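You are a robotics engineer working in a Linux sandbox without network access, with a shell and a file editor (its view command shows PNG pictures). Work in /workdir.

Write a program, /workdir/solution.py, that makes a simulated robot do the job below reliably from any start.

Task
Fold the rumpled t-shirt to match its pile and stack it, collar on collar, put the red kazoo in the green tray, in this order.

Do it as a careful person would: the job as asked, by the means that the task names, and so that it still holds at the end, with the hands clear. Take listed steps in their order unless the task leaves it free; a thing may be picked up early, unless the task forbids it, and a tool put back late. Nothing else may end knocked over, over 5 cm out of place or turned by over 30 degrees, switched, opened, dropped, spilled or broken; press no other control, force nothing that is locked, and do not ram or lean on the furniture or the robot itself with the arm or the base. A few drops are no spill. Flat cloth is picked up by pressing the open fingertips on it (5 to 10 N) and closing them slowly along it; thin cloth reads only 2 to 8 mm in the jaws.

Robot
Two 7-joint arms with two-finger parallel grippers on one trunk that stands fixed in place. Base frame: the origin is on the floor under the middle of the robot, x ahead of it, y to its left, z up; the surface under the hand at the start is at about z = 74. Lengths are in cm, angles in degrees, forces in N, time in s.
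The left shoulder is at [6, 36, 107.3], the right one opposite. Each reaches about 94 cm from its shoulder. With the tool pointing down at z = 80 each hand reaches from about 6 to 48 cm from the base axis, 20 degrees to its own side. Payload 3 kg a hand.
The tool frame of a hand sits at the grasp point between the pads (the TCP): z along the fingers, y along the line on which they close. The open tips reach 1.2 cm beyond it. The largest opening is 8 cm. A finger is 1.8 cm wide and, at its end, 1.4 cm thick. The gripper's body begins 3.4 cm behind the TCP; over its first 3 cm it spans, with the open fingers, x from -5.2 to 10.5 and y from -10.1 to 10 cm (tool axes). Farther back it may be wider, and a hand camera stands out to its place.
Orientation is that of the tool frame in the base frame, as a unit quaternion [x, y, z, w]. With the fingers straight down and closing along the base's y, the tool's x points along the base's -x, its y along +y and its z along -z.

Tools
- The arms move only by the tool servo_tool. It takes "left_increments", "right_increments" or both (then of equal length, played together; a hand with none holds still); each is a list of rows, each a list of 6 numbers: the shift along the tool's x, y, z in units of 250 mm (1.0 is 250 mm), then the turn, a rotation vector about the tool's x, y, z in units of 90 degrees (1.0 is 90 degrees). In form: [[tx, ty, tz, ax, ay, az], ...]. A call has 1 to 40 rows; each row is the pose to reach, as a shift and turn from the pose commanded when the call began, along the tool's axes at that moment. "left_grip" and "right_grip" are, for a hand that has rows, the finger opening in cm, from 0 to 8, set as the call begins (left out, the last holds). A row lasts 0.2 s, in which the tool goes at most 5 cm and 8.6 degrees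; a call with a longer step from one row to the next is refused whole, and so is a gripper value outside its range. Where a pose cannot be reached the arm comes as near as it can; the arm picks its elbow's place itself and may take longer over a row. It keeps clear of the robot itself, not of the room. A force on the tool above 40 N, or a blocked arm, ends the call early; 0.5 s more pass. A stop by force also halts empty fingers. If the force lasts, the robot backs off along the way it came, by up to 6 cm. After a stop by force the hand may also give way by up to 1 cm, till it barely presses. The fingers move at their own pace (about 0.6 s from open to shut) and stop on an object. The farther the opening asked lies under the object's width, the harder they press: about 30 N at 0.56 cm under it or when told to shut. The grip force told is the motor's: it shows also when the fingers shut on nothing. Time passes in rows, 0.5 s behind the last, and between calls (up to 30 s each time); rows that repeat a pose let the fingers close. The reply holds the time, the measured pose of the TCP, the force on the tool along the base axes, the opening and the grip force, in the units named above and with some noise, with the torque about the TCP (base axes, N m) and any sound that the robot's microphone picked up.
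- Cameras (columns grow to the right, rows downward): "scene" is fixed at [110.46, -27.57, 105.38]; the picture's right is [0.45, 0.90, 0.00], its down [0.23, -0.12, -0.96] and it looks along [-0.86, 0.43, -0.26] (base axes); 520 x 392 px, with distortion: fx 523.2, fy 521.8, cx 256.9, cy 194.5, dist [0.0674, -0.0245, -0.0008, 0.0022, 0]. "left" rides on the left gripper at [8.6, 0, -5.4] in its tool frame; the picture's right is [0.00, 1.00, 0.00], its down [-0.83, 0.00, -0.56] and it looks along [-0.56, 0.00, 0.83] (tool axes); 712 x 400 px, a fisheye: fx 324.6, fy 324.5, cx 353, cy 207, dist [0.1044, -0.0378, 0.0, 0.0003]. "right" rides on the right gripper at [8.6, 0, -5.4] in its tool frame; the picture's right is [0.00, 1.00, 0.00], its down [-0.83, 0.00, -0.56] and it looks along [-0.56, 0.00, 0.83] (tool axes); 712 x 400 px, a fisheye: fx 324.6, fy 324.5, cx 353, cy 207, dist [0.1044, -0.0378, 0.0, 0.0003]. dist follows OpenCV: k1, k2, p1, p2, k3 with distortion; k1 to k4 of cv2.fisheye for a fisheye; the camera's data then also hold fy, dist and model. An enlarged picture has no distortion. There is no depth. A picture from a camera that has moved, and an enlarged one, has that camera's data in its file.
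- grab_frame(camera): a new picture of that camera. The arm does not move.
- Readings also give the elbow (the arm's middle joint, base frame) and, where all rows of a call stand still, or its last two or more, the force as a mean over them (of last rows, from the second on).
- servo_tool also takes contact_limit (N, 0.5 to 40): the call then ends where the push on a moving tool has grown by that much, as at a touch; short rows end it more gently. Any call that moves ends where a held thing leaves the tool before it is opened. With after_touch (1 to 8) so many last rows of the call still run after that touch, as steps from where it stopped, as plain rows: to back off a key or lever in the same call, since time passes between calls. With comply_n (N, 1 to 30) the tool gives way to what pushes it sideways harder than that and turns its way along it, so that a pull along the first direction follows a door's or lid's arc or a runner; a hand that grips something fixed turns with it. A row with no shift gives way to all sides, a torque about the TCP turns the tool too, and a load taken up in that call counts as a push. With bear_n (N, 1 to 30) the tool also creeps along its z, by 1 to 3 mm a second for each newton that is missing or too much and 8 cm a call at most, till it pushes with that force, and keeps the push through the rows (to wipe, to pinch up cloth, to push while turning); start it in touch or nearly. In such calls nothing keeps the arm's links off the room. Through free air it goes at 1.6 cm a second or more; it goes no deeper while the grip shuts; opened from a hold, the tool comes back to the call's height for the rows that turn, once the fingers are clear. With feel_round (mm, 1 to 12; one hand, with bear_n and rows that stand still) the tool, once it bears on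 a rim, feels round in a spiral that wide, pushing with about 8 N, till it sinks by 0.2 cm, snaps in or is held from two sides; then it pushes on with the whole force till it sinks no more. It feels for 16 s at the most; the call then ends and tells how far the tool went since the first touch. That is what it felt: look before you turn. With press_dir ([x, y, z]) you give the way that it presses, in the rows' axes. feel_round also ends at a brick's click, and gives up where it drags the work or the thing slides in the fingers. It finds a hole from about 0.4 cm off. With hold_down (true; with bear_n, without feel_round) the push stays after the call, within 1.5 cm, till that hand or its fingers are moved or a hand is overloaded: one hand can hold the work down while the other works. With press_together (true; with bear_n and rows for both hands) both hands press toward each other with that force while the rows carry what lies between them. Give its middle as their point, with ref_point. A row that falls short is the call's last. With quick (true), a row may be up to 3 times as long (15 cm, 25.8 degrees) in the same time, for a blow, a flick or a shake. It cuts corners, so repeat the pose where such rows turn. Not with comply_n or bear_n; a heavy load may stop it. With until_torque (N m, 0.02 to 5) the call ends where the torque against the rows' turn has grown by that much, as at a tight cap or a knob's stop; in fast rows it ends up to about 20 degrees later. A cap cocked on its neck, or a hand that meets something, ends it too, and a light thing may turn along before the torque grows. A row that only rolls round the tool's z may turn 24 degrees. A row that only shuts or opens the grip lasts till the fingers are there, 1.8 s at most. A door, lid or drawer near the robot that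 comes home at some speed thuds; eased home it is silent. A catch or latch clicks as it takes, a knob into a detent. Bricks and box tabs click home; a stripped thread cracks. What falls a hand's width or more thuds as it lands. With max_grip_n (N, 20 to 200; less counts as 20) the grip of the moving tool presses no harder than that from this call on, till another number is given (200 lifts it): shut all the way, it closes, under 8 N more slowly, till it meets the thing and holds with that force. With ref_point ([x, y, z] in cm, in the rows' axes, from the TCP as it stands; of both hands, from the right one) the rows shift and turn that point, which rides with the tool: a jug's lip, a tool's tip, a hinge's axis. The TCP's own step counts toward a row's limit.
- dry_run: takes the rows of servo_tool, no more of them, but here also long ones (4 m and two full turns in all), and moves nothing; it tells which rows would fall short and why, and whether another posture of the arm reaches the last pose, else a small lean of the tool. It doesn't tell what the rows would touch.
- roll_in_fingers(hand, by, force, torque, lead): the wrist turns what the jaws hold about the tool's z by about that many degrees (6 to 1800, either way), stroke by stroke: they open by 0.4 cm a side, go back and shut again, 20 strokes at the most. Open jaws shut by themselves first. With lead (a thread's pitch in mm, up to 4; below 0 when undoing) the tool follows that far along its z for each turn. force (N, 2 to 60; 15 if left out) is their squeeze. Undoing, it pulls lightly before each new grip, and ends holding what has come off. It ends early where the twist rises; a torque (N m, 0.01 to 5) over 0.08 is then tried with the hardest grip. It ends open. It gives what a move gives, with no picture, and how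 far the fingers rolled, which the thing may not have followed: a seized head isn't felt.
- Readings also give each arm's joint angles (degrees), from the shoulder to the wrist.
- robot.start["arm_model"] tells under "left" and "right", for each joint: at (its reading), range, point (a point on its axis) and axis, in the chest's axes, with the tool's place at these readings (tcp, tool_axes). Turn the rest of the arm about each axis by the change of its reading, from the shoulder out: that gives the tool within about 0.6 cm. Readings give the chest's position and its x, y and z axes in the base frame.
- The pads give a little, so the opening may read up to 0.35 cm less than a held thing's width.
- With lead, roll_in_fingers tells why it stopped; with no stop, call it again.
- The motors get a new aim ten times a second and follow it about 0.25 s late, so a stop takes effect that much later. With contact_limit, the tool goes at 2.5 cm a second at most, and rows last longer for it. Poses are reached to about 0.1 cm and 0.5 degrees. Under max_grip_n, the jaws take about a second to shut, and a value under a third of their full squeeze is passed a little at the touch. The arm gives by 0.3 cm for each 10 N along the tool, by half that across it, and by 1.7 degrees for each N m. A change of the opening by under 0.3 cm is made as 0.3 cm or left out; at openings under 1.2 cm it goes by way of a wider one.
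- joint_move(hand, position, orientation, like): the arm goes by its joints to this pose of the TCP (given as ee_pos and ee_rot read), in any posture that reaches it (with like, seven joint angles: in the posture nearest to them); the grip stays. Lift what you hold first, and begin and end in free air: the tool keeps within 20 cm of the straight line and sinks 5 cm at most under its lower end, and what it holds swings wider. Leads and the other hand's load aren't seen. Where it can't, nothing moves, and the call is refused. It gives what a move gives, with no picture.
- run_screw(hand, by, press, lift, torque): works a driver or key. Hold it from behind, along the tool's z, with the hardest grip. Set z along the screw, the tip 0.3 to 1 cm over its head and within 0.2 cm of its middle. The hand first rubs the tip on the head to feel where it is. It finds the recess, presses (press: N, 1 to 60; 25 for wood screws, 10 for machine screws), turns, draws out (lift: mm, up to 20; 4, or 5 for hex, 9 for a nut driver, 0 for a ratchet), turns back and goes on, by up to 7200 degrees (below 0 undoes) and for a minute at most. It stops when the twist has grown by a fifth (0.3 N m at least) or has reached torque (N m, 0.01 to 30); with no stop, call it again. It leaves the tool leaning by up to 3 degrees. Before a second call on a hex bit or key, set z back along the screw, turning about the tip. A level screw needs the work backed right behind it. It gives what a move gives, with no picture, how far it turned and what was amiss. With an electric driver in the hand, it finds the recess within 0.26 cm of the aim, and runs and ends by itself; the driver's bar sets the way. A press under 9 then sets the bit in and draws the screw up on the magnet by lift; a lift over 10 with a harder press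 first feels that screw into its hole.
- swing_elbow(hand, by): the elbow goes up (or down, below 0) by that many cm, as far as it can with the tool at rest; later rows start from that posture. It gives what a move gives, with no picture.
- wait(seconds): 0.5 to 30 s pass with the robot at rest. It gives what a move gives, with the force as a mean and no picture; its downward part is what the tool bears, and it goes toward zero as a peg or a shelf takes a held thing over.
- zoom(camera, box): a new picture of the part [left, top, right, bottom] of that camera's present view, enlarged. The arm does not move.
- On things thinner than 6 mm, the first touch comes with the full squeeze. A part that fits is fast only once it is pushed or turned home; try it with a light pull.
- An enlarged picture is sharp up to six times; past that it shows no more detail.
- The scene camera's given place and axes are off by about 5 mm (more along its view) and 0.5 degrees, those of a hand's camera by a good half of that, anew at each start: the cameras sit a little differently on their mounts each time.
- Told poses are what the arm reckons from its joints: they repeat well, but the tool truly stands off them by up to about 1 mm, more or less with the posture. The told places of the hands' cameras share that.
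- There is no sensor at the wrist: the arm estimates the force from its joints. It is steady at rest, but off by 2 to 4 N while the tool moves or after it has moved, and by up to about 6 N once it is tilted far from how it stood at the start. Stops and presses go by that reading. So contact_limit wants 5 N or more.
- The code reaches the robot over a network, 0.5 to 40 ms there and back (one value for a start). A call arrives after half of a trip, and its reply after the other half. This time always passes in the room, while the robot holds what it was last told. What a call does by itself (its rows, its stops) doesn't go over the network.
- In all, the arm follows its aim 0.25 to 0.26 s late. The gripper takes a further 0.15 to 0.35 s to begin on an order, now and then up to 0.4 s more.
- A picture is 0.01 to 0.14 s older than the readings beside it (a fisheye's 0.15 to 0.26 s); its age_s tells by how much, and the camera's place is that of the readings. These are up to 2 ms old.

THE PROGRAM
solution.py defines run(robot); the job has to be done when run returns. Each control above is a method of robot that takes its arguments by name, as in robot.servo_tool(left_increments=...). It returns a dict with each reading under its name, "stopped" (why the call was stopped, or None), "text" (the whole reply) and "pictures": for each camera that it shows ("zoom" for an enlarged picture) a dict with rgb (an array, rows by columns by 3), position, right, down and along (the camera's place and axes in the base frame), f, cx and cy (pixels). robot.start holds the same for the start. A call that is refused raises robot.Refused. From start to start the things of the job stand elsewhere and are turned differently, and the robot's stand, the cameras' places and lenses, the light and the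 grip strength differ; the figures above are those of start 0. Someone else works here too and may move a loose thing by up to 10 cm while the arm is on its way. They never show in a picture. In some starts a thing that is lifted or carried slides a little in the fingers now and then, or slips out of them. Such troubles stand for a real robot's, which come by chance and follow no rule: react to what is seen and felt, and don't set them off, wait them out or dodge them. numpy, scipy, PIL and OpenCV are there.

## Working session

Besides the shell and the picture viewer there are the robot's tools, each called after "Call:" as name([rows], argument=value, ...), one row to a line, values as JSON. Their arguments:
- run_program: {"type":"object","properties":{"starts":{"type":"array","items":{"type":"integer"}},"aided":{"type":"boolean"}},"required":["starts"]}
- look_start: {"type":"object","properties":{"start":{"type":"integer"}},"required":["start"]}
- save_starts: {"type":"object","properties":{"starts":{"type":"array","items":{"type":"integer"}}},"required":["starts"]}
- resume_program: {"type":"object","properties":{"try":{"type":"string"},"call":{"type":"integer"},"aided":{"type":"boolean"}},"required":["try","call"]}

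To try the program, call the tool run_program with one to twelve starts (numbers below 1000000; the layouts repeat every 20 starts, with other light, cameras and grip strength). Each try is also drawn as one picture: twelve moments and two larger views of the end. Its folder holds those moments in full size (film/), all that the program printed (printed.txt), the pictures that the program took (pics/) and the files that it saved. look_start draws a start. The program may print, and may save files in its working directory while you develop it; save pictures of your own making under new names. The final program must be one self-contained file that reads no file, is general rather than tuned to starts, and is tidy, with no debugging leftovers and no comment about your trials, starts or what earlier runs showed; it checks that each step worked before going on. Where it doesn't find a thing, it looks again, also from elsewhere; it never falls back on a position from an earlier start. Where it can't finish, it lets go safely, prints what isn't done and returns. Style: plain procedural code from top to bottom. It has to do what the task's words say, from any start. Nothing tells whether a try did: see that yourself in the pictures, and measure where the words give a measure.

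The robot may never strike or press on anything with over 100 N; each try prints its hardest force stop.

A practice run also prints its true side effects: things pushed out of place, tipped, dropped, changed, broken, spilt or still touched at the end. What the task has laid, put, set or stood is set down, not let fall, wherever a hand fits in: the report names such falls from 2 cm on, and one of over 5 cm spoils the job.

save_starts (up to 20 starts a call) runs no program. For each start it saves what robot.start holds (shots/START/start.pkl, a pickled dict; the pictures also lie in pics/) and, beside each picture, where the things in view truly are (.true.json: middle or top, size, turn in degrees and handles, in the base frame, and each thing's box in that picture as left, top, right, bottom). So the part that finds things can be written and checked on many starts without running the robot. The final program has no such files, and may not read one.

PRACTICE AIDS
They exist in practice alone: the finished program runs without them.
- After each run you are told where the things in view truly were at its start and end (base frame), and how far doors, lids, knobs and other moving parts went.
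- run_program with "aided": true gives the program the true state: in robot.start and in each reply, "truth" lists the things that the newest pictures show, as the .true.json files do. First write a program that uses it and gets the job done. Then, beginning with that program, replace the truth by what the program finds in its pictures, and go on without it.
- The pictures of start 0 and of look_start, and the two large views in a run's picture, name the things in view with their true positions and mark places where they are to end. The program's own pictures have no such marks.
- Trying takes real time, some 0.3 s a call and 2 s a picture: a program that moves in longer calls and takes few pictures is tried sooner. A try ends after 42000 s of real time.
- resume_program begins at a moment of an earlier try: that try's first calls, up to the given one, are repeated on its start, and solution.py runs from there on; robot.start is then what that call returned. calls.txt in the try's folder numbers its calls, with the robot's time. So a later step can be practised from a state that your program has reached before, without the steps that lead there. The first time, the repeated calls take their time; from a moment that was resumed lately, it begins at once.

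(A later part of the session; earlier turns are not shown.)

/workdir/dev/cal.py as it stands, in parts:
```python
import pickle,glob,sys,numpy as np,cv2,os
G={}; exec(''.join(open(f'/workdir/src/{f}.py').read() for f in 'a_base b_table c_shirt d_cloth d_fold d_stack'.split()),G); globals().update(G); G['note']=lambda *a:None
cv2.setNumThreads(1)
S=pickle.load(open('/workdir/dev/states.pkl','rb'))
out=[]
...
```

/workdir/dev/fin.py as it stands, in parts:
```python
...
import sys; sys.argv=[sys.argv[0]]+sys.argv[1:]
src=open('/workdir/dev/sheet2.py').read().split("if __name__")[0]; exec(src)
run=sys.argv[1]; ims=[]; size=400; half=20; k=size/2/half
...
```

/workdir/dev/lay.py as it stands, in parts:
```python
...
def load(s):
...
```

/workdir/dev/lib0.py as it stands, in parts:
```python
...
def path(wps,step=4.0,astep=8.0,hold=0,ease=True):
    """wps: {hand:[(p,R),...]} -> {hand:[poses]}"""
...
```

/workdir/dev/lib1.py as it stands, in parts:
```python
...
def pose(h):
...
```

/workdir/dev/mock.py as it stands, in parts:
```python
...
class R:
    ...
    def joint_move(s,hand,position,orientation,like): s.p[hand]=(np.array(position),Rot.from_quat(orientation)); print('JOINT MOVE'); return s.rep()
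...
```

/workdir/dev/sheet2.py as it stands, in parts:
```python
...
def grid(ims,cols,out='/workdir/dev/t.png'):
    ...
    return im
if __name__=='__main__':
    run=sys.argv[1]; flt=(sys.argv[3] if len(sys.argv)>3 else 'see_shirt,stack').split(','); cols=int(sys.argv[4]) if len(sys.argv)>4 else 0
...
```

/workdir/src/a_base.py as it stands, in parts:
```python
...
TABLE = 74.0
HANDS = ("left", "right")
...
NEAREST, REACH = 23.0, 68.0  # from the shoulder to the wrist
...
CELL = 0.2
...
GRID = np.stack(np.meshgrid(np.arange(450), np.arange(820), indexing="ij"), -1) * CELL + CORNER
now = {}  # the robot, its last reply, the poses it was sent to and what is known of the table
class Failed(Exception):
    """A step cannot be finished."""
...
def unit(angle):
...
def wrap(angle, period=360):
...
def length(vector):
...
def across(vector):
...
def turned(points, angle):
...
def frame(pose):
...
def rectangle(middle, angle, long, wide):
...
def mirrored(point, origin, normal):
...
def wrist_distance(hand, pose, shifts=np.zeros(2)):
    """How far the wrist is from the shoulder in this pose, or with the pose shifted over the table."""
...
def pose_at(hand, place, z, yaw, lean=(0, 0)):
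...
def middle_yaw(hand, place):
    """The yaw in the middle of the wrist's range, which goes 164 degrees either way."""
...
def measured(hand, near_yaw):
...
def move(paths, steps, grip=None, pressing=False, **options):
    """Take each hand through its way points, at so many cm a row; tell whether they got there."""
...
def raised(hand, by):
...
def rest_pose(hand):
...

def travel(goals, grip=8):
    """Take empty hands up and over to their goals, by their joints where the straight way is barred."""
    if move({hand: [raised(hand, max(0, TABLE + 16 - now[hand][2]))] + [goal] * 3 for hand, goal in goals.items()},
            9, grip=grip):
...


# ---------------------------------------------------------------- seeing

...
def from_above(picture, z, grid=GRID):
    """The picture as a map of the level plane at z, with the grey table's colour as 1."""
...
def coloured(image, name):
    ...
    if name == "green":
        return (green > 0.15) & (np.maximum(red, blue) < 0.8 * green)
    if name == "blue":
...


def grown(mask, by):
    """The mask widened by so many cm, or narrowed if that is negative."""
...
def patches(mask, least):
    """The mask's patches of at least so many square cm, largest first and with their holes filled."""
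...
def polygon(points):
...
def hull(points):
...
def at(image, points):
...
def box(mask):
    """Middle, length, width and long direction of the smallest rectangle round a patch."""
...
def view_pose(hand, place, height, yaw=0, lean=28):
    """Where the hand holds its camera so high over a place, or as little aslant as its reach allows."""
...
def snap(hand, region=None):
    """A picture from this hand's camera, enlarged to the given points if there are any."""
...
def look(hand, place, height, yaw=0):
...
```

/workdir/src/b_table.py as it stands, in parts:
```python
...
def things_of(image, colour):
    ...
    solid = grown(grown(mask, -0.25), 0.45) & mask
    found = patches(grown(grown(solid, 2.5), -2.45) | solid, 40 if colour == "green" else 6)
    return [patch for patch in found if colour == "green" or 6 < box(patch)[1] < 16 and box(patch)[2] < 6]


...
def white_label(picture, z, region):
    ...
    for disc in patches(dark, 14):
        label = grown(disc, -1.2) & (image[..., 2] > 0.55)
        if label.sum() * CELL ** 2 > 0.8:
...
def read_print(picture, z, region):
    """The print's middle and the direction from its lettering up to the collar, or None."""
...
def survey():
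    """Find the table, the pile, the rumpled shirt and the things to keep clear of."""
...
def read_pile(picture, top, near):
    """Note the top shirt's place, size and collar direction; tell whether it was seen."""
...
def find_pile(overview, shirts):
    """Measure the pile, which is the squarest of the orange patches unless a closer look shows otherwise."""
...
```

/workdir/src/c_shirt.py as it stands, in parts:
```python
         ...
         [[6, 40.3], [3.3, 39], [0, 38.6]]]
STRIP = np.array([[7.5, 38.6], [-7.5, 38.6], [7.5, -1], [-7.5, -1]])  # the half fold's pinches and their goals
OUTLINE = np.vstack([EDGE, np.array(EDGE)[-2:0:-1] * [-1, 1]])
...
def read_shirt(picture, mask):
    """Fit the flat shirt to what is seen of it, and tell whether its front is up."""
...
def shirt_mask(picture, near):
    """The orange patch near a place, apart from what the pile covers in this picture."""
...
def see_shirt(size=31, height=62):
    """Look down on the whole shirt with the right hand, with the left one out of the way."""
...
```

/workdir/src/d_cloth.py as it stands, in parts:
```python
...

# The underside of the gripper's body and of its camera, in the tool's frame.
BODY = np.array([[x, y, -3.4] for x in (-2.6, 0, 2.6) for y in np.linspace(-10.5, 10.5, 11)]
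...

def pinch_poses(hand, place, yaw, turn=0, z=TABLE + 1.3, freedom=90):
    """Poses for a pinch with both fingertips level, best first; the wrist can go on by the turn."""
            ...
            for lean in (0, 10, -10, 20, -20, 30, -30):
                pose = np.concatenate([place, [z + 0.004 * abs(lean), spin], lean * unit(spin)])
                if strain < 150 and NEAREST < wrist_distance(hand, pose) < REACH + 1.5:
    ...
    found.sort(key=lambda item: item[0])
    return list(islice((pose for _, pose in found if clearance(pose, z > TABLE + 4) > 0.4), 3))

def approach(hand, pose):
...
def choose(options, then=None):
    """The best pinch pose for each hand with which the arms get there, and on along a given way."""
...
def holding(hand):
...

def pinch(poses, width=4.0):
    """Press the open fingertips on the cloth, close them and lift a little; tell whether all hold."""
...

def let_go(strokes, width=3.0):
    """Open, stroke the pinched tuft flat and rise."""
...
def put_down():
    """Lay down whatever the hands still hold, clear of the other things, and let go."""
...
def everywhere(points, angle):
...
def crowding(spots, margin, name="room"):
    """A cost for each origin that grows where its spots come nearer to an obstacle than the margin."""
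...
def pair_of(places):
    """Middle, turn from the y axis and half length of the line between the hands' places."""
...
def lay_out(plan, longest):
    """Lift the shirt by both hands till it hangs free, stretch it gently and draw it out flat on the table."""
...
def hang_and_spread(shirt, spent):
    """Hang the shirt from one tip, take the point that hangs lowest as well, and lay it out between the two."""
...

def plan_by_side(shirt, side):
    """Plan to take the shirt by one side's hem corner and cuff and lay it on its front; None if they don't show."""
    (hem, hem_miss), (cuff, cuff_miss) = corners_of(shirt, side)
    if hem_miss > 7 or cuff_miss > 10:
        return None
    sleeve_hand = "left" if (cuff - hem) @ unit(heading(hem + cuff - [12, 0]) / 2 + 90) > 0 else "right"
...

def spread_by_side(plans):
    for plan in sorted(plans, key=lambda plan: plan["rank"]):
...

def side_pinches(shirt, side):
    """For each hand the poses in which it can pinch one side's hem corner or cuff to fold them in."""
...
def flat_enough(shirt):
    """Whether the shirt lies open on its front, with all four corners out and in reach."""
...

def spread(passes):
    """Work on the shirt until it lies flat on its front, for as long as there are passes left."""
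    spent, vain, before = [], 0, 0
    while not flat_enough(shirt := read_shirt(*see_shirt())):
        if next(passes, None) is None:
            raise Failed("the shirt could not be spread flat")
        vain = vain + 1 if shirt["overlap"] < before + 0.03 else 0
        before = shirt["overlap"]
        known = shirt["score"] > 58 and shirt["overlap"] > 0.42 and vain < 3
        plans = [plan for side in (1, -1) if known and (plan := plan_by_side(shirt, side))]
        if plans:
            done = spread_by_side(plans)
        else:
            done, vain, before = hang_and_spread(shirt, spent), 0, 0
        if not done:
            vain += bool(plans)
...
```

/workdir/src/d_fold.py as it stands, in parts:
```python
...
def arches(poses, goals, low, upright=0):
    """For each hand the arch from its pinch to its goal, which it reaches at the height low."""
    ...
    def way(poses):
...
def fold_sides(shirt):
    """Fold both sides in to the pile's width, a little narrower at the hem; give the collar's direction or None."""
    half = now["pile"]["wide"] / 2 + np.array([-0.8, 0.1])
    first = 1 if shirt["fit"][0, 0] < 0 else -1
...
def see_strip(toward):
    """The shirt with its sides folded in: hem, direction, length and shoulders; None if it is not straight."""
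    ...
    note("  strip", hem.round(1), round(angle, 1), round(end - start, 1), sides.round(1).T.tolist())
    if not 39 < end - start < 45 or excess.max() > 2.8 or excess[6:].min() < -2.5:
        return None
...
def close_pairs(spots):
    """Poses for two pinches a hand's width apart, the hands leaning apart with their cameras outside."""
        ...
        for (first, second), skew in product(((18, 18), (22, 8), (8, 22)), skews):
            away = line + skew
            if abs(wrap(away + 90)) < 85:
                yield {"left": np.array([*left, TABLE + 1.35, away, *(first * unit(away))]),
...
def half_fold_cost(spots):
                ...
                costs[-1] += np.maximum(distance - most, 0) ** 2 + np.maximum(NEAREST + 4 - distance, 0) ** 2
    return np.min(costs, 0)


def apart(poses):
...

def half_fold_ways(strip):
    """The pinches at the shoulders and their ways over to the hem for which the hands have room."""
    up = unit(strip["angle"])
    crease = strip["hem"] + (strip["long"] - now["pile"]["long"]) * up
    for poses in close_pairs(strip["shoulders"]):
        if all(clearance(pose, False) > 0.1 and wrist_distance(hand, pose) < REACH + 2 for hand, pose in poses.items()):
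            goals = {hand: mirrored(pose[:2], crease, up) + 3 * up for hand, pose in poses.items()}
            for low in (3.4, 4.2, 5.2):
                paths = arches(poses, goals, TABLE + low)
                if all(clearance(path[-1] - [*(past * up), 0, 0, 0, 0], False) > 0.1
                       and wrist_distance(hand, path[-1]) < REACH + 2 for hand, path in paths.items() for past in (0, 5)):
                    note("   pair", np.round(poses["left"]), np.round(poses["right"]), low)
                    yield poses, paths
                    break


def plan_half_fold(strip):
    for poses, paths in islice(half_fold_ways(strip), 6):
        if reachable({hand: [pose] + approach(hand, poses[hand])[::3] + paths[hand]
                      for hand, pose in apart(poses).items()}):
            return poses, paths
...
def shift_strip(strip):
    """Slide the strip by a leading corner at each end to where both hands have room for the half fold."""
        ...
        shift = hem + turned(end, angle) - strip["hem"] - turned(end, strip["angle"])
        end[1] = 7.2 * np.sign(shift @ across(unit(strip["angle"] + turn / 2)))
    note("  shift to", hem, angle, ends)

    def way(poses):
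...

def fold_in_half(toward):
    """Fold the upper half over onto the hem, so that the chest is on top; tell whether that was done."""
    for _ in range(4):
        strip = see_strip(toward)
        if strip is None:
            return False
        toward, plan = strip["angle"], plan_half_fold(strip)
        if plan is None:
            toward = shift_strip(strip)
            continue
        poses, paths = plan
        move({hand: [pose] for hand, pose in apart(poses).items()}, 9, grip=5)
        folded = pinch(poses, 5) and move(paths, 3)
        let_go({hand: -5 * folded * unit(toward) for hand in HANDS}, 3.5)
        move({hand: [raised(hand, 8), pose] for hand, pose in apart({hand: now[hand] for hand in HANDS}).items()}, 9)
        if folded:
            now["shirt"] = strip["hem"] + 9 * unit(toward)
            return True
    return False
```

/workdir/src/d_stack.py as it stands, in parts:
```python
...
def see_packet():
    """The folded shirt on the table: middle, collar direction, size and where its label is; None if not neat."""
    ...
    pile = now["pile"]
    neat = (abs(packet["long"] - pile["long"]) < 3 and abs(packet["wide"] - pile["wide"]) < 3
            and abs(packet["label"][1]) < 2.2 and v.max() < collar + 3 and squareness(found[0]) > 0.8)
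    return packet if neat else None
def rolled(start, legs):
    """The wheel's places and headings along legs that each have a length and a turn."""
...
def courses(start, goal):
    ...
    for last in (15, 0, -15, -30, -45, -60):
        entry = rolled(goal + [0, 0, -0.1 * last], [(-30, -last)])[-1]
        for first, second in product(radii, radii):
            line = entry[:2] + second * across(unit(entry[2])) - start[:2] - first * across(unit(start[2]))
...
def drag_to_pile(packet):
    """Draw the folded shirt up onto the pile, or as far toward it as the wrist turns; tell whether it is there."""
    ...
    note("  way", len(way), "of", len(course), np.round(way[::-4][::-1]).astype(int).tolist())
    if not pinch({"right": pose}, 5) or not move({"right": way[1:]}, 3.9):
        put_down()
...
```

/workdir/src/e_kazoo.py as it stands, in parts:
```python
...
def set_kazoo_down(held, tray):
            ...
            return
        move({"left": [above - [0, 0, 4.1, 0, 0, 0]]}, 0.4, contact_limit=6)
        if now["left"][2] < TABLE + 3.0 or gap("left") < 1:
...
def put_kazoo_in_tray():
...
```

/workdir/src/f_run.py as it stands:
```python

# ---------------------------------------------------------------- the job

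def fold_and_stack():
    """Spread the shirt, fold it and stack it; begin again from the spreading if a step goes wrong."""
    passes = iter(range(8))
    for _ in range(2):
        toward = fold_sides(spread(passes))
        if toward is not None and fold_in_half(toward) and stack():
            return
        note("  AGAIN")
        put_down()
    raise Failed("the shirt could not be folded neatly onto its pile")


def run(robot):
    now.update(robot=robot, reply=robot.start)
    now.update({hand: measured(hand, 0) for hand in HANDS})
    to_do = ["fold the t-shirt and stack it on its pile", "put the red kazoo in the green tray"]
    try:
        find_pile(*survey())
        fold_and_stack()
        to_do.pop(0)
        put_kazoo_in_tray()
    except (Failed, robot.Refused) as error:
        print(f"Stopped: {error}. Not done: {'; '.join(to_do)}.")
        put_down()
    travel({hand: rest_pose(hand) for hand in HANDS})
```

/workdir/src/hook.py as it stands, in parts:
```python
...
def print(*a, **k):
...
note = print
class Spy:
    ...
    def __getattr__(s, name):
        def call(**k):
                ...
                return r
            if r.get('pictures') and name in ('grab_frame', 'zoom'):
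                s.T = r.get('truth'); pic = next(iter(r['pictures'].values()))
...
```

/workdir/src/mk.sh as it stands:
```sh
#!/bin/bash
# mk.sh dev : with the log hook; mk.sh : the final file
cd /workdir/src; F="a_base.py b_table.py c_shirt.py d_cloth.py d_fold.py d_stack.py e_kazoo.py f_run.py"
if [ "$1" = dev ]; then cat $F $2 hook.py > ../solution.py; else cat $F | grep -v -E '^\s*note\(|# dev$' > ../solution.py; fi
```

```bash
cd /workdir; cat > dev/col.py <<'E'
import sys
exec(open('dev/sheet2.py').read().split("if __name__")[0])
ims=[]
for s in sys.argv[1:]:
    st=pickle.load(open(f'shots/{s}/start.pkl','rb')); pair=[]
    for h in HANDS:
        pic=st['pictures'][h]; im=from_above(pic,TABLE)
        o=np.zeros(im.shape,np.uint8)
        for n,c in (('grey',(90,90,90)),('orange',(0,140,255)),('red',(0,0,255)),('green',(0,200,0)),('blue',(255,80,0))): o[coloured(im,n)]=c
        pair.append(cv2.resize(pic['rgb'][...,::-1],(178,100))); pair.append(cv2.resize(o[:330,150:740][::-1,::-1],(178,100),interpolation=cv2.INTER_AREA))
    im=np.vstack([np.hstack(pair[0::2]),np.hstack(pair[1::2])]).copy(); cv2.putText(im,s,(3,12),0,0.45,(255,255,0),1); ims.append(im)
grid(ims,5)
E
python3 dev/col.py 501 522 543 564 585 606 627 648 669 690 711 732 753 774 795 816 837 858 879 900
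```

```text
(no output)
```

View /workdir/dev/t.png

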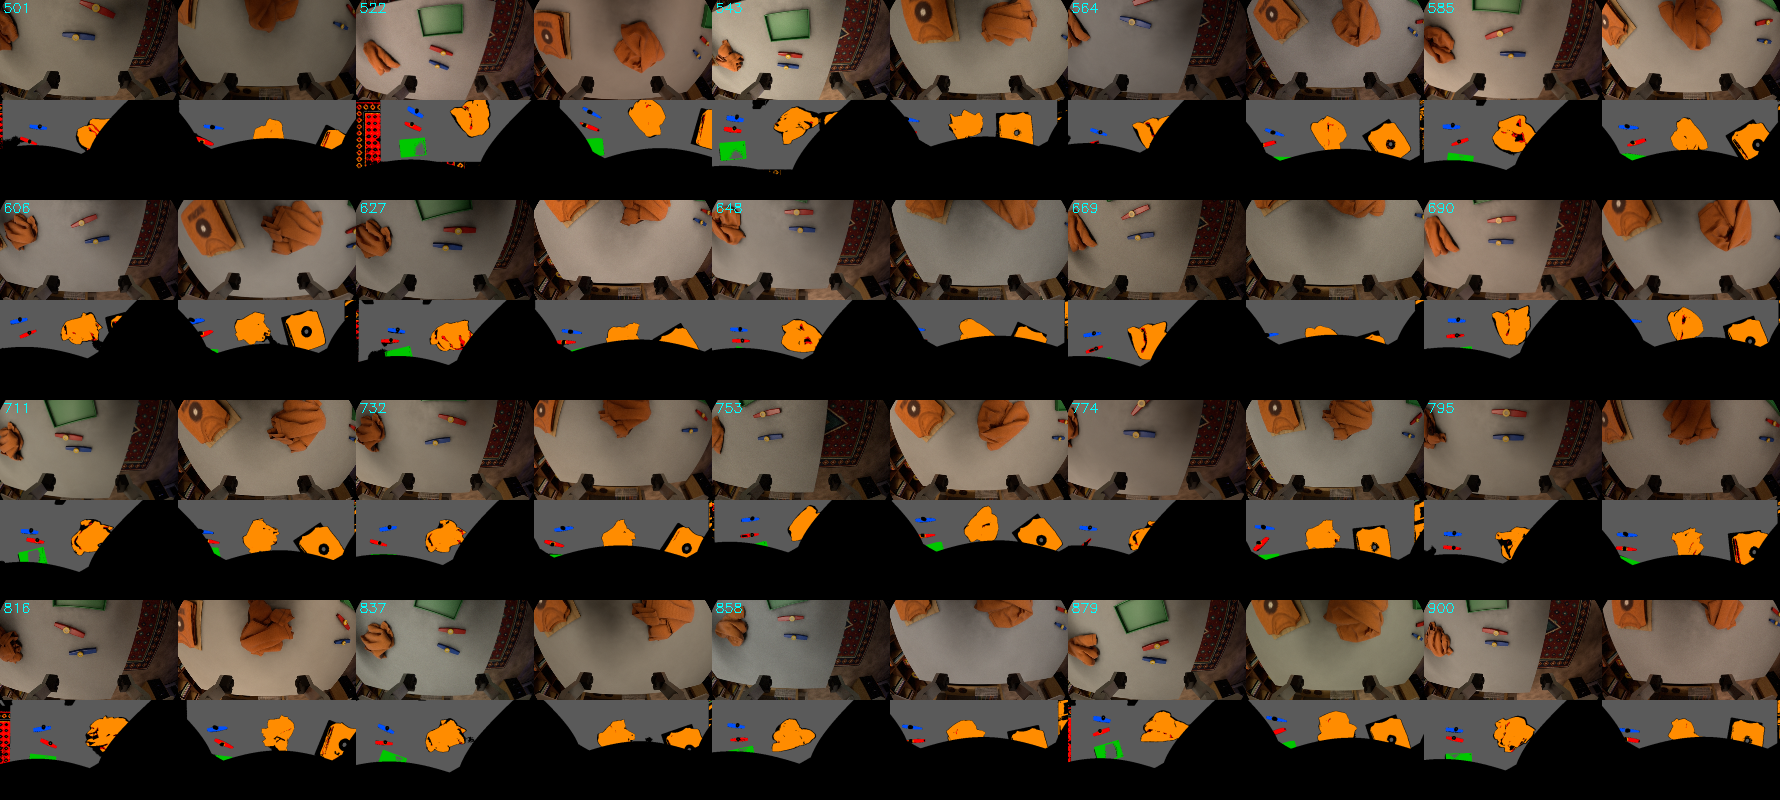

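```bash
cd /workdir; cp -r src old/src_ctx6; python3 - <<'E'
import re
def sub(f,a,b):
    s=open('src/'+f).read(); assert s.count(a)==1,(f,a,s.count(a)); open('src/'+f,'w').write(s.replace(a,b))
def between(f,a,b,new):
    s=open('src/'+f).read(); i=s.index(a); j=s.index(b,i) if b else len(s); open('src/'+f,'w').write(s[:i]+new+s[j:])

# ---- base
between('a_base.py','def travel(','# ---------------------------------------------------------------- seeing','''def way_to(hand, goal):
    """Way points that go up and away from the trunk first, and rest at the goal."""
    return [np.maximum(now[hand], [38, -np.inf, TABLE + 16, *now[hand][3:]])] + [goal] * 3


def travel(goals, grip=8):
    """Take empty hands to their goals; by their joints where the way is barred or the arm has become twisted."""
    if not move({hand: way_to(hand, goal) for hand, goal in goals.items()}, 9, grip=grip):
        for hand, goal in goals.items():
            move({hand: way_to(hand, goal)}, 9)
    for hand, goal in goals.items():
        short = length(now[hand] - goal) > 4 and now[hand][2] > TABLE + 12
        twisted = abs(now["reply"][hand + "_joint angles"][2]) > 50 and now[hand][2] > TABLE + 25
        if short or twisted:
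            with suppress(now["robot"].Refused):
                now["reply"] = now["robot"].joint_move(
                    hand=hand, position=goal[:3].tolist(), orientation=frame(goal).as_quat().tolist(),
                    like=list(now["robot"].start[hand + "_joint angles"]))
                now[hand] = measured(hand, goal[3])
        if length(now[hand][:3] - goal[:3]) > 20:
            raise Failed(f"the {hand} arm is blocked")


''')
sub('a_base.py','np.maximum(red, blue) < 0.8 * green','np.maximum(red, blue) < 0.85 * green')

# ---- table
sub('b_table.py','''    found = patches(grown(grown(solid, 2.5), -2.45) | solid, 40 if colour == "green" else 6)
    return [patch for patch in found if colour == "green" or 6 < box(patch)[1] < 16 and box(patch)[2] < 6]''',
'''    found = patches(grown(grown(solid, 2.5), -2.45) | solid, 6)
    if colour == "green":
        return [polygon(hull(GRID[patch])) for patch in found if box(patch)[2] > 6]
    return [patch for patch in found if 6 < box(patch)[1] < 16 and box(patch)[2] < 6]''')
sub('b_table.py','''        label = grown(disc, -1.2) & (image[..., 2] > 0.55)''','''        label = grown(polygon(hull(GRID[disc])), -0.8) & (image[..., 2] > 0.55)''')
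sub('c_shirt.py','[7.5, -1], [-7.5, -1]])','[7.5, -2], [-7.5, -2]])')

# ---- cloth
between('d_cloth.py','# The underside of','def pinch_poses','''# In the tool's frame: the underside of the gripper's body and of its camera, and the open fingertips.
BODY = np.array([[x, y, -3.4] for x in (-2.6, 0, 2.6) for y in np.linspace(-10.5, 10.5, 11)]
                + [[x, y, -3.6] for x in (7, 9, 10.8) for y in (-2.2, 0, 2.2)])
TIPS = np.array([[x, y, 1.2] for x in (-0.9, 0.9) for y in (-3, -1, 1, 3)])


def clearance(pose):
    """How far the gripper stays over the pile and the other things, and its body over the table."""
    points = pose[:3] + frame(pose).apply(np.vstack([BODY, TIPS]))
    floor = np.select([at(now["board"], points[:, :2]), at(now["things"], points[:, :2])],
                      [now["pile"]["top"], TABLE + 2.7], [TABLE] * len(BODY) + [0] * len(TIPS))
    return (points[:, 2] - floor).min()


''')
sub('d_cloth.py','def pinch_poses(hand, place, yaw, turn=0, z=TABLE + 1.3, freedom=90):','def pinch_poses(hand, place, yaw, turn=0, freedom=90):')
sub('d_cloth.py','[z + 0.004 * abs(lean), spin]','[TABLE + 1.3 + 0.004 * abs(lean), spin]')
sub('d_cloth.py','clearance(pose, z > TABLE + 4) > 0.4','clearance(pose) > 0.4')
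sub('d_cloth.py','''    if hem_miss > 7 or cuff_miss > 10:
        return None''','''    if hem_miss > 7 or cuff_miss > 10 or shirt["score"] - 2 * (hem_miss + cuff_miss) < doubt:
        return None''')
sub('d_cloth.py','def plan_by_side(shirt, side):','def plan_by_side(shirt, side, doubt):')
between('d_cloth.py','def spread_by_side','def side_pinches','''def side_grip(shirt, doubt):
    """The best plan by a side for which the arms reach both corners, with its pinch poses; or None."""
    plans = [plan for side in (1, -1) if (plan := plan_by_side(shirt, side, doubt))]
    for plan in sorted(plans, key=lambda plan: plan["rank"]):
        yaw = pair_of(plan["places"])[1] + 90
        poses = choose({hand: pinch_poses(hand, place, yaw, plan["turn"]) for hand, place in plan["places"].items()})
        if poses:
            return plan, poses
    return None


''')
between('d_cloth.py','def spread(passes)',None,'''def spread(passes):
    """Work on the shirt until it lies flat on its front, for as long as there are passes left."""
    spent, by_side = [], 0
    shirt = read_shirt(*see_shirt())
    for _ in passes:
        # Each pass by a side that leaves the shirt unfinished casts more doubt on the fit.
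        found = side_grip(shirt, (48, 72, 80, 100, np.inf)[by_side])
        by_side = by_side + 1 if found else 0
        if not (pinch(found[1]) and lay_out(found[0], 38) if found else hang_and_spread(shirt, spent)):
            put_down()
        shirt = read_shirt(*see_shirt())
        if flat_enough(shirt):
            return shirt
    raise Failed("the shirt could not be spread flat")
''')

# ---- fold
sub('d_fold.py','np.array([-0.8, 0.1])','np.array([-1.3, 0.3])')
sub('d_fold.py','if not 39 < end - start < 45','if not 37 < end - start < 45')
sub('d_fold.py','''            away = line + skew
            if abs(wrap(away + 90)) < 85:''','''            away = wrap(line + skew)
            if -175 < away < -5:''')
sub('d_fold.py','''    return np.min(costs, 0)
''','''    goals = everywhere(spots[2:], 0)
    return np.min(costs, 0) + 0.7 * crowding(goals, 4.5, "off pile") + 0.2 * crowding(goals, 4.5)
''')
between('d_fold.py','def half_fold_ways','def plan_half_fold','''def half_fold_ways(strip):
    """The pinches at the shoulders and their ways over to the hem for which the hands have room."""
    up = unit(strip["angle"])
    crease = strip["hem"] + (strip["long"] - now["pile"]["long"] - 0.4) * up
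    for poses in close_pairs(strip["shoulders"]):
        if all(clearance(pose) > 0.1 and wrist_distance(hand, pose) < REACH + 2 for hand, pose in poses.items()):
            # The fingers gather the cloth along the line on which they close.
            closing = across(unit(poses["left"][3]))
            gathered = 3 * up + 3.3 * np.sign(closing @ up) * (closing @ across(up)) * -across(up)
            goals = {hand: mirrored(pose[:2], crease, up) + gathered for hand, pose in poses.items()}
            for low in (3.4, 4.2, 5.2):
                paths = arches(poses, goals, TABLE + low)
                if all(clearance(path[-1] - [*(past * up), 0, 0, 0, 0]) > 0.1
                       and wrist_distance(hand, path[-1]) < REACH + 2 for hand, path in paths.items() for past in (0, 5)):
                    note("   pair", np.round(poses["left"]), np.round(poses["right"]), low, "gathered", turned(gathered, -strip["angle"]).round(1))
                    yield poses, paths
                    break


''')
E
python3 - <<'E'
import numpy as np
exec(open('/workdir/src/a_base.py').read())
for ang,away in ((90,-37),(-99,-42),(-151,-90),(49,-73)):
    up=unit(ang); closing=across(unit(away)); print(ang,(3.3*np.sign(closing@up)*(closing@across(up))*-1))
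E
```

```text
90 1.9859895764017592
-99 1.7973088155495895
-151 1.5998717468129124
49 1.748733571969576
```

```bash
cd /workdir; cat > dev/ed.py <<'E'
def sub(f,a,b):
    s=open('/workdir/src/'+f).read(); assert s.count(a)==1,(f,a,s.count(a)); open('/workdir/src/'+f,'w').write(s.replace(a,b))
def between(f,a,b,new):
    s=open('/workdir/src/'+f).read(); i=s.index(a); j=s.index(b,i) if b else len(s); open('/workdir/src/'+f,'w').write(s[:i]+new+s[j:])
E
python3 - <<'E'
exec(open('/workdir/dev/ed.py').read())
between('d_fold.py','            closing = across','            goals = {hand: mirrored(pose[:2], crease, up)','''            skew = wrap(poses["left"][3] + 90 - strip["angle"], 180)
            gathered = turned([3, -3.3 * unit(skew)[1]], strip["angle"])
''')
sub('d_fold.py','''        end[1] = 7.2 * np.sign(shift @ across(unit(strip["angle"] + turn / 2)))
''','''        end[1] = np.interp(end[0], [0, long], [6.2, 7.6]) * np.sign(shift @ across(unit(strip["angle"] + turn / 2)))
        while at(now["room"], strip["hem"] + turned(end, strip["angle"])) < 4 and abs(end[0] - long / 2) > 11:
            end[0] -= np.sign(end[0] - long / 2)
''')
between('d_fold.py','def fold_in_half',None,'''def fold_in_half(toward):
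    """Fold the upper half over onto the hem, so that the chest is on top; tell whether that was done."""
    for _ in range(4):
        strip = see_strip(toward)
        if strip is None:
            return False
        toward, plan = strip["angle"], plan_half_fold(strip)
        if plan is None:
            toward = shift_strip(strip)
            continue
        poses, paths = plan
        move({hand: [pose] for hand, pose in apart(poses).items()}, 9, grip=5)
        folded = pinch(poses, 5) and move(paths, 3)
        if folded:
            let_go({hand: -5 * unit(toward) for hand in HANDS}, 3.5)
        else:
            put_down()
        move({hand: [raised(hand, 8), pose] for hand, pose in apart({hand: now[hand] for hand in HANDS}).items()}, 9)
        if folded:
            now["shirt"] = strip["hem"] + 7 * unit(toward)
            return True
    return False
''')
# ---- stack
sub('d_stack.py','''    neat = (abs(packet["long"] - pile["long"]) < 3 and abs(packet["wide"] - pile["wide"]) < 3
''','''    neat = (-1.2 < packet["long"] - pile["long"] < 3.1 and abs(packet["wide"] - pile["wide"]) < 2.4
''')
sub('d_stack.py','''        entry = rolled(goal + [0, 0, -0.1 * last], [(-30, -last)])[-1]
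''','''        # Lifted over the pile, the shirt swings wide in the last bend.
        aim = goal + [*((1.4 + 0.064 * last) * across(unit(goal[2]))), -1.5 - 0.18 * last]
        entry = rolled(aim, [(-30, -last)])[-1]
''')
between('d_stack.py','''    if not pinch({"right": pose}, 5) or''',None,'''    if not pinch({"right": pose}, 5):
        return False
    arrived = move({"right": way[1:]}, 3.9)
    onward = unit(course[length(course[:len(way), :2] - now["right"][:2]).argmin(), 2])
    now["shirt"] = now["right"][:2] - 12 * onward
    if arrived:
        let_go({"right": 1.5 * onward}, 3.5)
    else:
        put_down()
    return arrived and len(way) == len(course)


def lies_true(packet):
    """Whether the folded shirt lies on the pile edge on edge, with its print and collar uncovered and nothing out."""
    pile = now["pile"]
    travel({"right": view_pose("right", pile["middle"], 42)})
    picture, z = snap("right", rectangle(pile["middle"], 0, 46, 46)), pile["top"] + 2.3
    image = from_above(picture, pile["top"] + 0.5)
    found = patches(coloured(image, "orange") & now["table"], 100)
    printed = read_print(picture, z, found[0]) if found else None
    if printed is None:
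        return False
    label, angle = printed
    middle = label - turned(packet["label"], angle)
    corners = turned(rectangle(middle, angle, packet["long"] - 1, pile["wide"]) - pile["middle"], -pile["angle"])
    misses = abs(corners - rectangle(0, 0, pile["long"] + 0.6, pile["wide"]))
    allowed = (polygon(rectangle(pile["middle"], pile["angle"], pile["long"] + 3, pile["wide"] + 3))
               | polygon(rectangle(middle, angle, packet["long"] + 3, pile["wide"] + 3)))
    disc_top = from_above(picture, z, label + turned([[[2, 1.8], [2.7, 0], [2, -1.8]]], angle))[..., 0]
    note("  stacked", turned(middle - pile["middle"], -pile["angle"]).round(1), round(wrap(angle - pile["angle"])), "misses", misses.round(1).tolist(), "out %.1f" % ((found[0] & ~allowed).sum() * CELL ** 2), "disc", (disc_top / np.median(image[found[0], 0])).round(2), "pile", pile)
    return (misses.max() < 2.5 and (found[0] & ~allowed).sum() * CELL ** 2 < 2
            and disc_top.max() < 0.7 * np.median(image[found[0], 0]))


def stack():
    """Bring the folded shirt onto the pile; tell whether it lies there true."""
    read_pile(look("right", now["pile"]["middle"], 38), now["pile"]["top"], now["pile"]["middle"])
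    for _ in range(5):
        packet = see_packet()
        if packet is None:
            return False
        if drag_to_pile(packet):
            return lies_true(packet)
        if on_pile():
            return False
    return False


def on_pile():
    return length(now["shirt"] - now["pile"]["middle"]) < 14


def take_off_pile():
    """Lift a shirt that lies badly on the pile by its top layer and lay it on the table."""
    pile = now["pile"]
    for shift in ([-2, 0], [2, 3], [-4, -3], [3, -2]):
        offset = turned(now["shirt"] - pile["middle"], -pile["angle"]) + shift
        place = pile["middle"] + turned(np.clip(offset, -6, 6), pile["angle"])
        above = pose_at("right", place, pile["top"] + 5, middle_yaw("right", place))
        travel({"right": above + [0, 0, 10, 0, 0, 0]}, 5)
        move({"right": [above]}, 4)
        move({"right": [above - [0, 0, 4.5, 0, 0, 0]]}, 0.25, contact_limit=6)
        if grip(["right"]) and move({"right": [pose_at("right", place, TABLE + 45, above[3])]}, 3.5):
            put_down()
            return
    raise Failed("the shirt lies badly on the pile and could not be taken off")
''')
between('d_cloth.py','def pinch(poses','def let_go','''def grip(hands):
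    """Close the fingers along the cloth that they press on and lift a little; tell whether all hold."""
    move({hand: [now[hand], raised(hand, 0.5), raised(hand, 1.5)] for hand in hands}, [1, 0.5, 1], grip=0)
    return all(holding(hand) for hand in hands)


def pinch(poses, width=4.0):
    """Press the open fingertips on the cloth with about 8 N and grip it."""
    paths = {hand: approach(hand, pose) for hand, pose in poses.items()}
    arrived = move({hand: path + path[-1:] for hand, path in paths.items()}, [9, 4.8, 2.2, 0.5, 1],
                   grip=width, pressing=True)
    if not arrived and any(now[hand][2] > pose[2] + 4 for hand, pose in poses.items()):
        return False
    if arrived:
        force = {hand: now["reply"][hand + "_ft_force"][2] for hand in poses}
        if not all(4 < value < 16 for value in force.values()):
            move({hand: [raised(hand, np.clip((value - 8) * 0.03, -0.2, 0.6))] for hand, value in force.items()},
                 1, pressing=True)
    return grip(poses)


''')
s=open('/workdir/src/d_cloth.py').read().replace('def grip(hands)','def nip(hands)').replace('return grip(poses)','return nip(poses)').replace('with about 8 N and grip it','with about 8 N and nip it'); open('/workdir/src/d_cloth.py','w').write(s)
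sub('d_stack.py','if grip(["right"])','if nip(["right"])')
sub('e_kazoo.py','[above - [0, 0, 4.1, 0, 0, 0]]','[above - [0, 0, 3.85, 0, 0, 0]]')
open('/workdir/src/f_run.py','w').write('''

# ---------------------------------------------------------------- the job

def fold_and_stack():
    """Spread the shirt, fold it and stack it; begin again from the spreading if a step goes wrong."""
    passes = iter(range(22))
    for _ in range(5):
        if on_pile():
            take_off_pile()
        toward = fold_sides(spread(passes))
        if toward is not None and fold_in_half(toward) and stack():
            return
        note("  AGAIN")
        put_down()
    raise Failed("the shirt could not be folded neatly onto its pile")


def run(robot):
    now.update(robot=robot, reply=robot.start)
    now.update({hand: measured(hand, 0) for hand in HANDS})
    to_do = ["fold the t-shirt and stack it on its pile", "put the red kazoo in the green tray"]
    try:
        find_pile(*survey())
        fold_and_stack()
        to_do.pop(0)
        put_kazoo_in_tray()
    except (Failed, robot.Refused) as error:
        print(f"Stopped: {error}. Not done: {'; '.join(to_do)}.")
        with suppress(robot.Refused):
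            put_down()
    with suppress(Failed, robot.Refused):
        travel({hand: rest_pose(hand) for hand in HANDS})
''')
E
src/mk.sh dev; cat > dev/onpile.py <<'E'
import pickle,glob,sys,re,numpy as np,cv2
from numpy import array
G={}; exec(''.join(open(f'/workdir/src/{f}.py').read() for f in 'a_base b_table c_shirt d_cloth d_fold d_stack'.split()),G); globals().update(G); G['note']=lambda *a:print(*a[:-2])
S=pickle.load(open('/workdir/dev/states.pkl','rb'))
for s in (0,1,2,6,9,13,16,18):
    L=open(f'runs/015_start{s}/log.txt').read().split('\n')
    pk=[l for l in L if l.startswith('  packet')][-1]; packet=eval(pk[9:pk.index('}')+1])
    st=[l for l in L if l.startswith('  stacked')][-1]; now.update(S[s]); now['pile']=eval(st[st.index('{'):])
    pic=pickle.load(open(glob.glob(f'runs/015_start{s}/p*stacked*')[0],'rb'))[0]
    G['travel']=lambda *a:None; G['snap']=lambda *a:pic
    print(s,lies_true(packet))
pic=pickle.load(open(glob.glob(f'runs/015_start7/p067*')[0],'rb'))[0]; now.update(S[7])
G['see_shirt']=lambda *a:(pic,shirt_mask(pic,np.array([52,0]))); G['note']=print; print(see_packet())
E
python3 dev/onpile.py
```

```text
  stacked [ 1.8 -2.2] -1 misses [[1.8, 2.5], [1.3, 2.5], [1.7, 1.9], [2.2, 2.0]] out 0.0 disc [[0.34 0.31 0.29]]
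0 False
  stacked [ 1.1 -1.1] 4 misses [[0.0, 0.5], [1.1, 0.4], [2.3, 1.8], [1.2, 1.8]] out 0.0 disc [[0.43 0.38 0.34]]
1 True
  stacked [ 3.  -2.4] -6 misses [[2.7, 3.4], [0.8, 3.3], [3.4, 1.4], [5.2, 1.5]] out 0.0 disc [[0.35 0.33 0.35]]
2 False
  stacked [ 1.4 -0.5] 2 misses [[0.8, 0.1], [1.5, 0.1], [2.1, 0.9], [1.4, 0.9]] out 3.5 disc [[0.37 0.34 0.31]]
6 False
  stacked [ 0.5 -0.7] -3 misses [[1.2, 1.4], [0.1, 1.4], [0.1, 0.0], [1.0, 0.1]] out 0.0 disc [[0.34 0.34 0.36]]
9 True
  stacked [-0.1  2.4] 1 misses [[0.6, 2.6], [0.2, 2.6], [0.4, 2.1], [0.0, 2.1]] out 0.0 disc [[0.38 0.39 0.33]]
13 False
  stacked [ 1.8 -0.5] -4 misses [[2.0, 1.4], [0.5, 1.4], [1.6, 0.3], [3.1, 0.3]] out 0.0 disc [[0.31 0.25 0.26]]
16 False
  stacked [ 1.9 -1.1] 1 misses [[1.8, 1.0], [2.0, 1.0], [1.9, 1.2], [1.7, 1.2]] out 0.3 disc [[0.35 0.37 0.37]]
18 True
  packet {'angle': 104.8, 'long': 23.8, 'wide': 20.2, 'label': [0.1, 1.6], 'middle': [47.6, 4.4]} print 104 end 9.3 fill 0.86
{'angle': np.float64(104.79675674438477), 'long': np.float64(23.757857061865785), 'wide': np.float64(20.220628255370134), 'label': array([0.07892853, 1.55744245]), 'middle': array([47.61243843,  4.44577006])}
```

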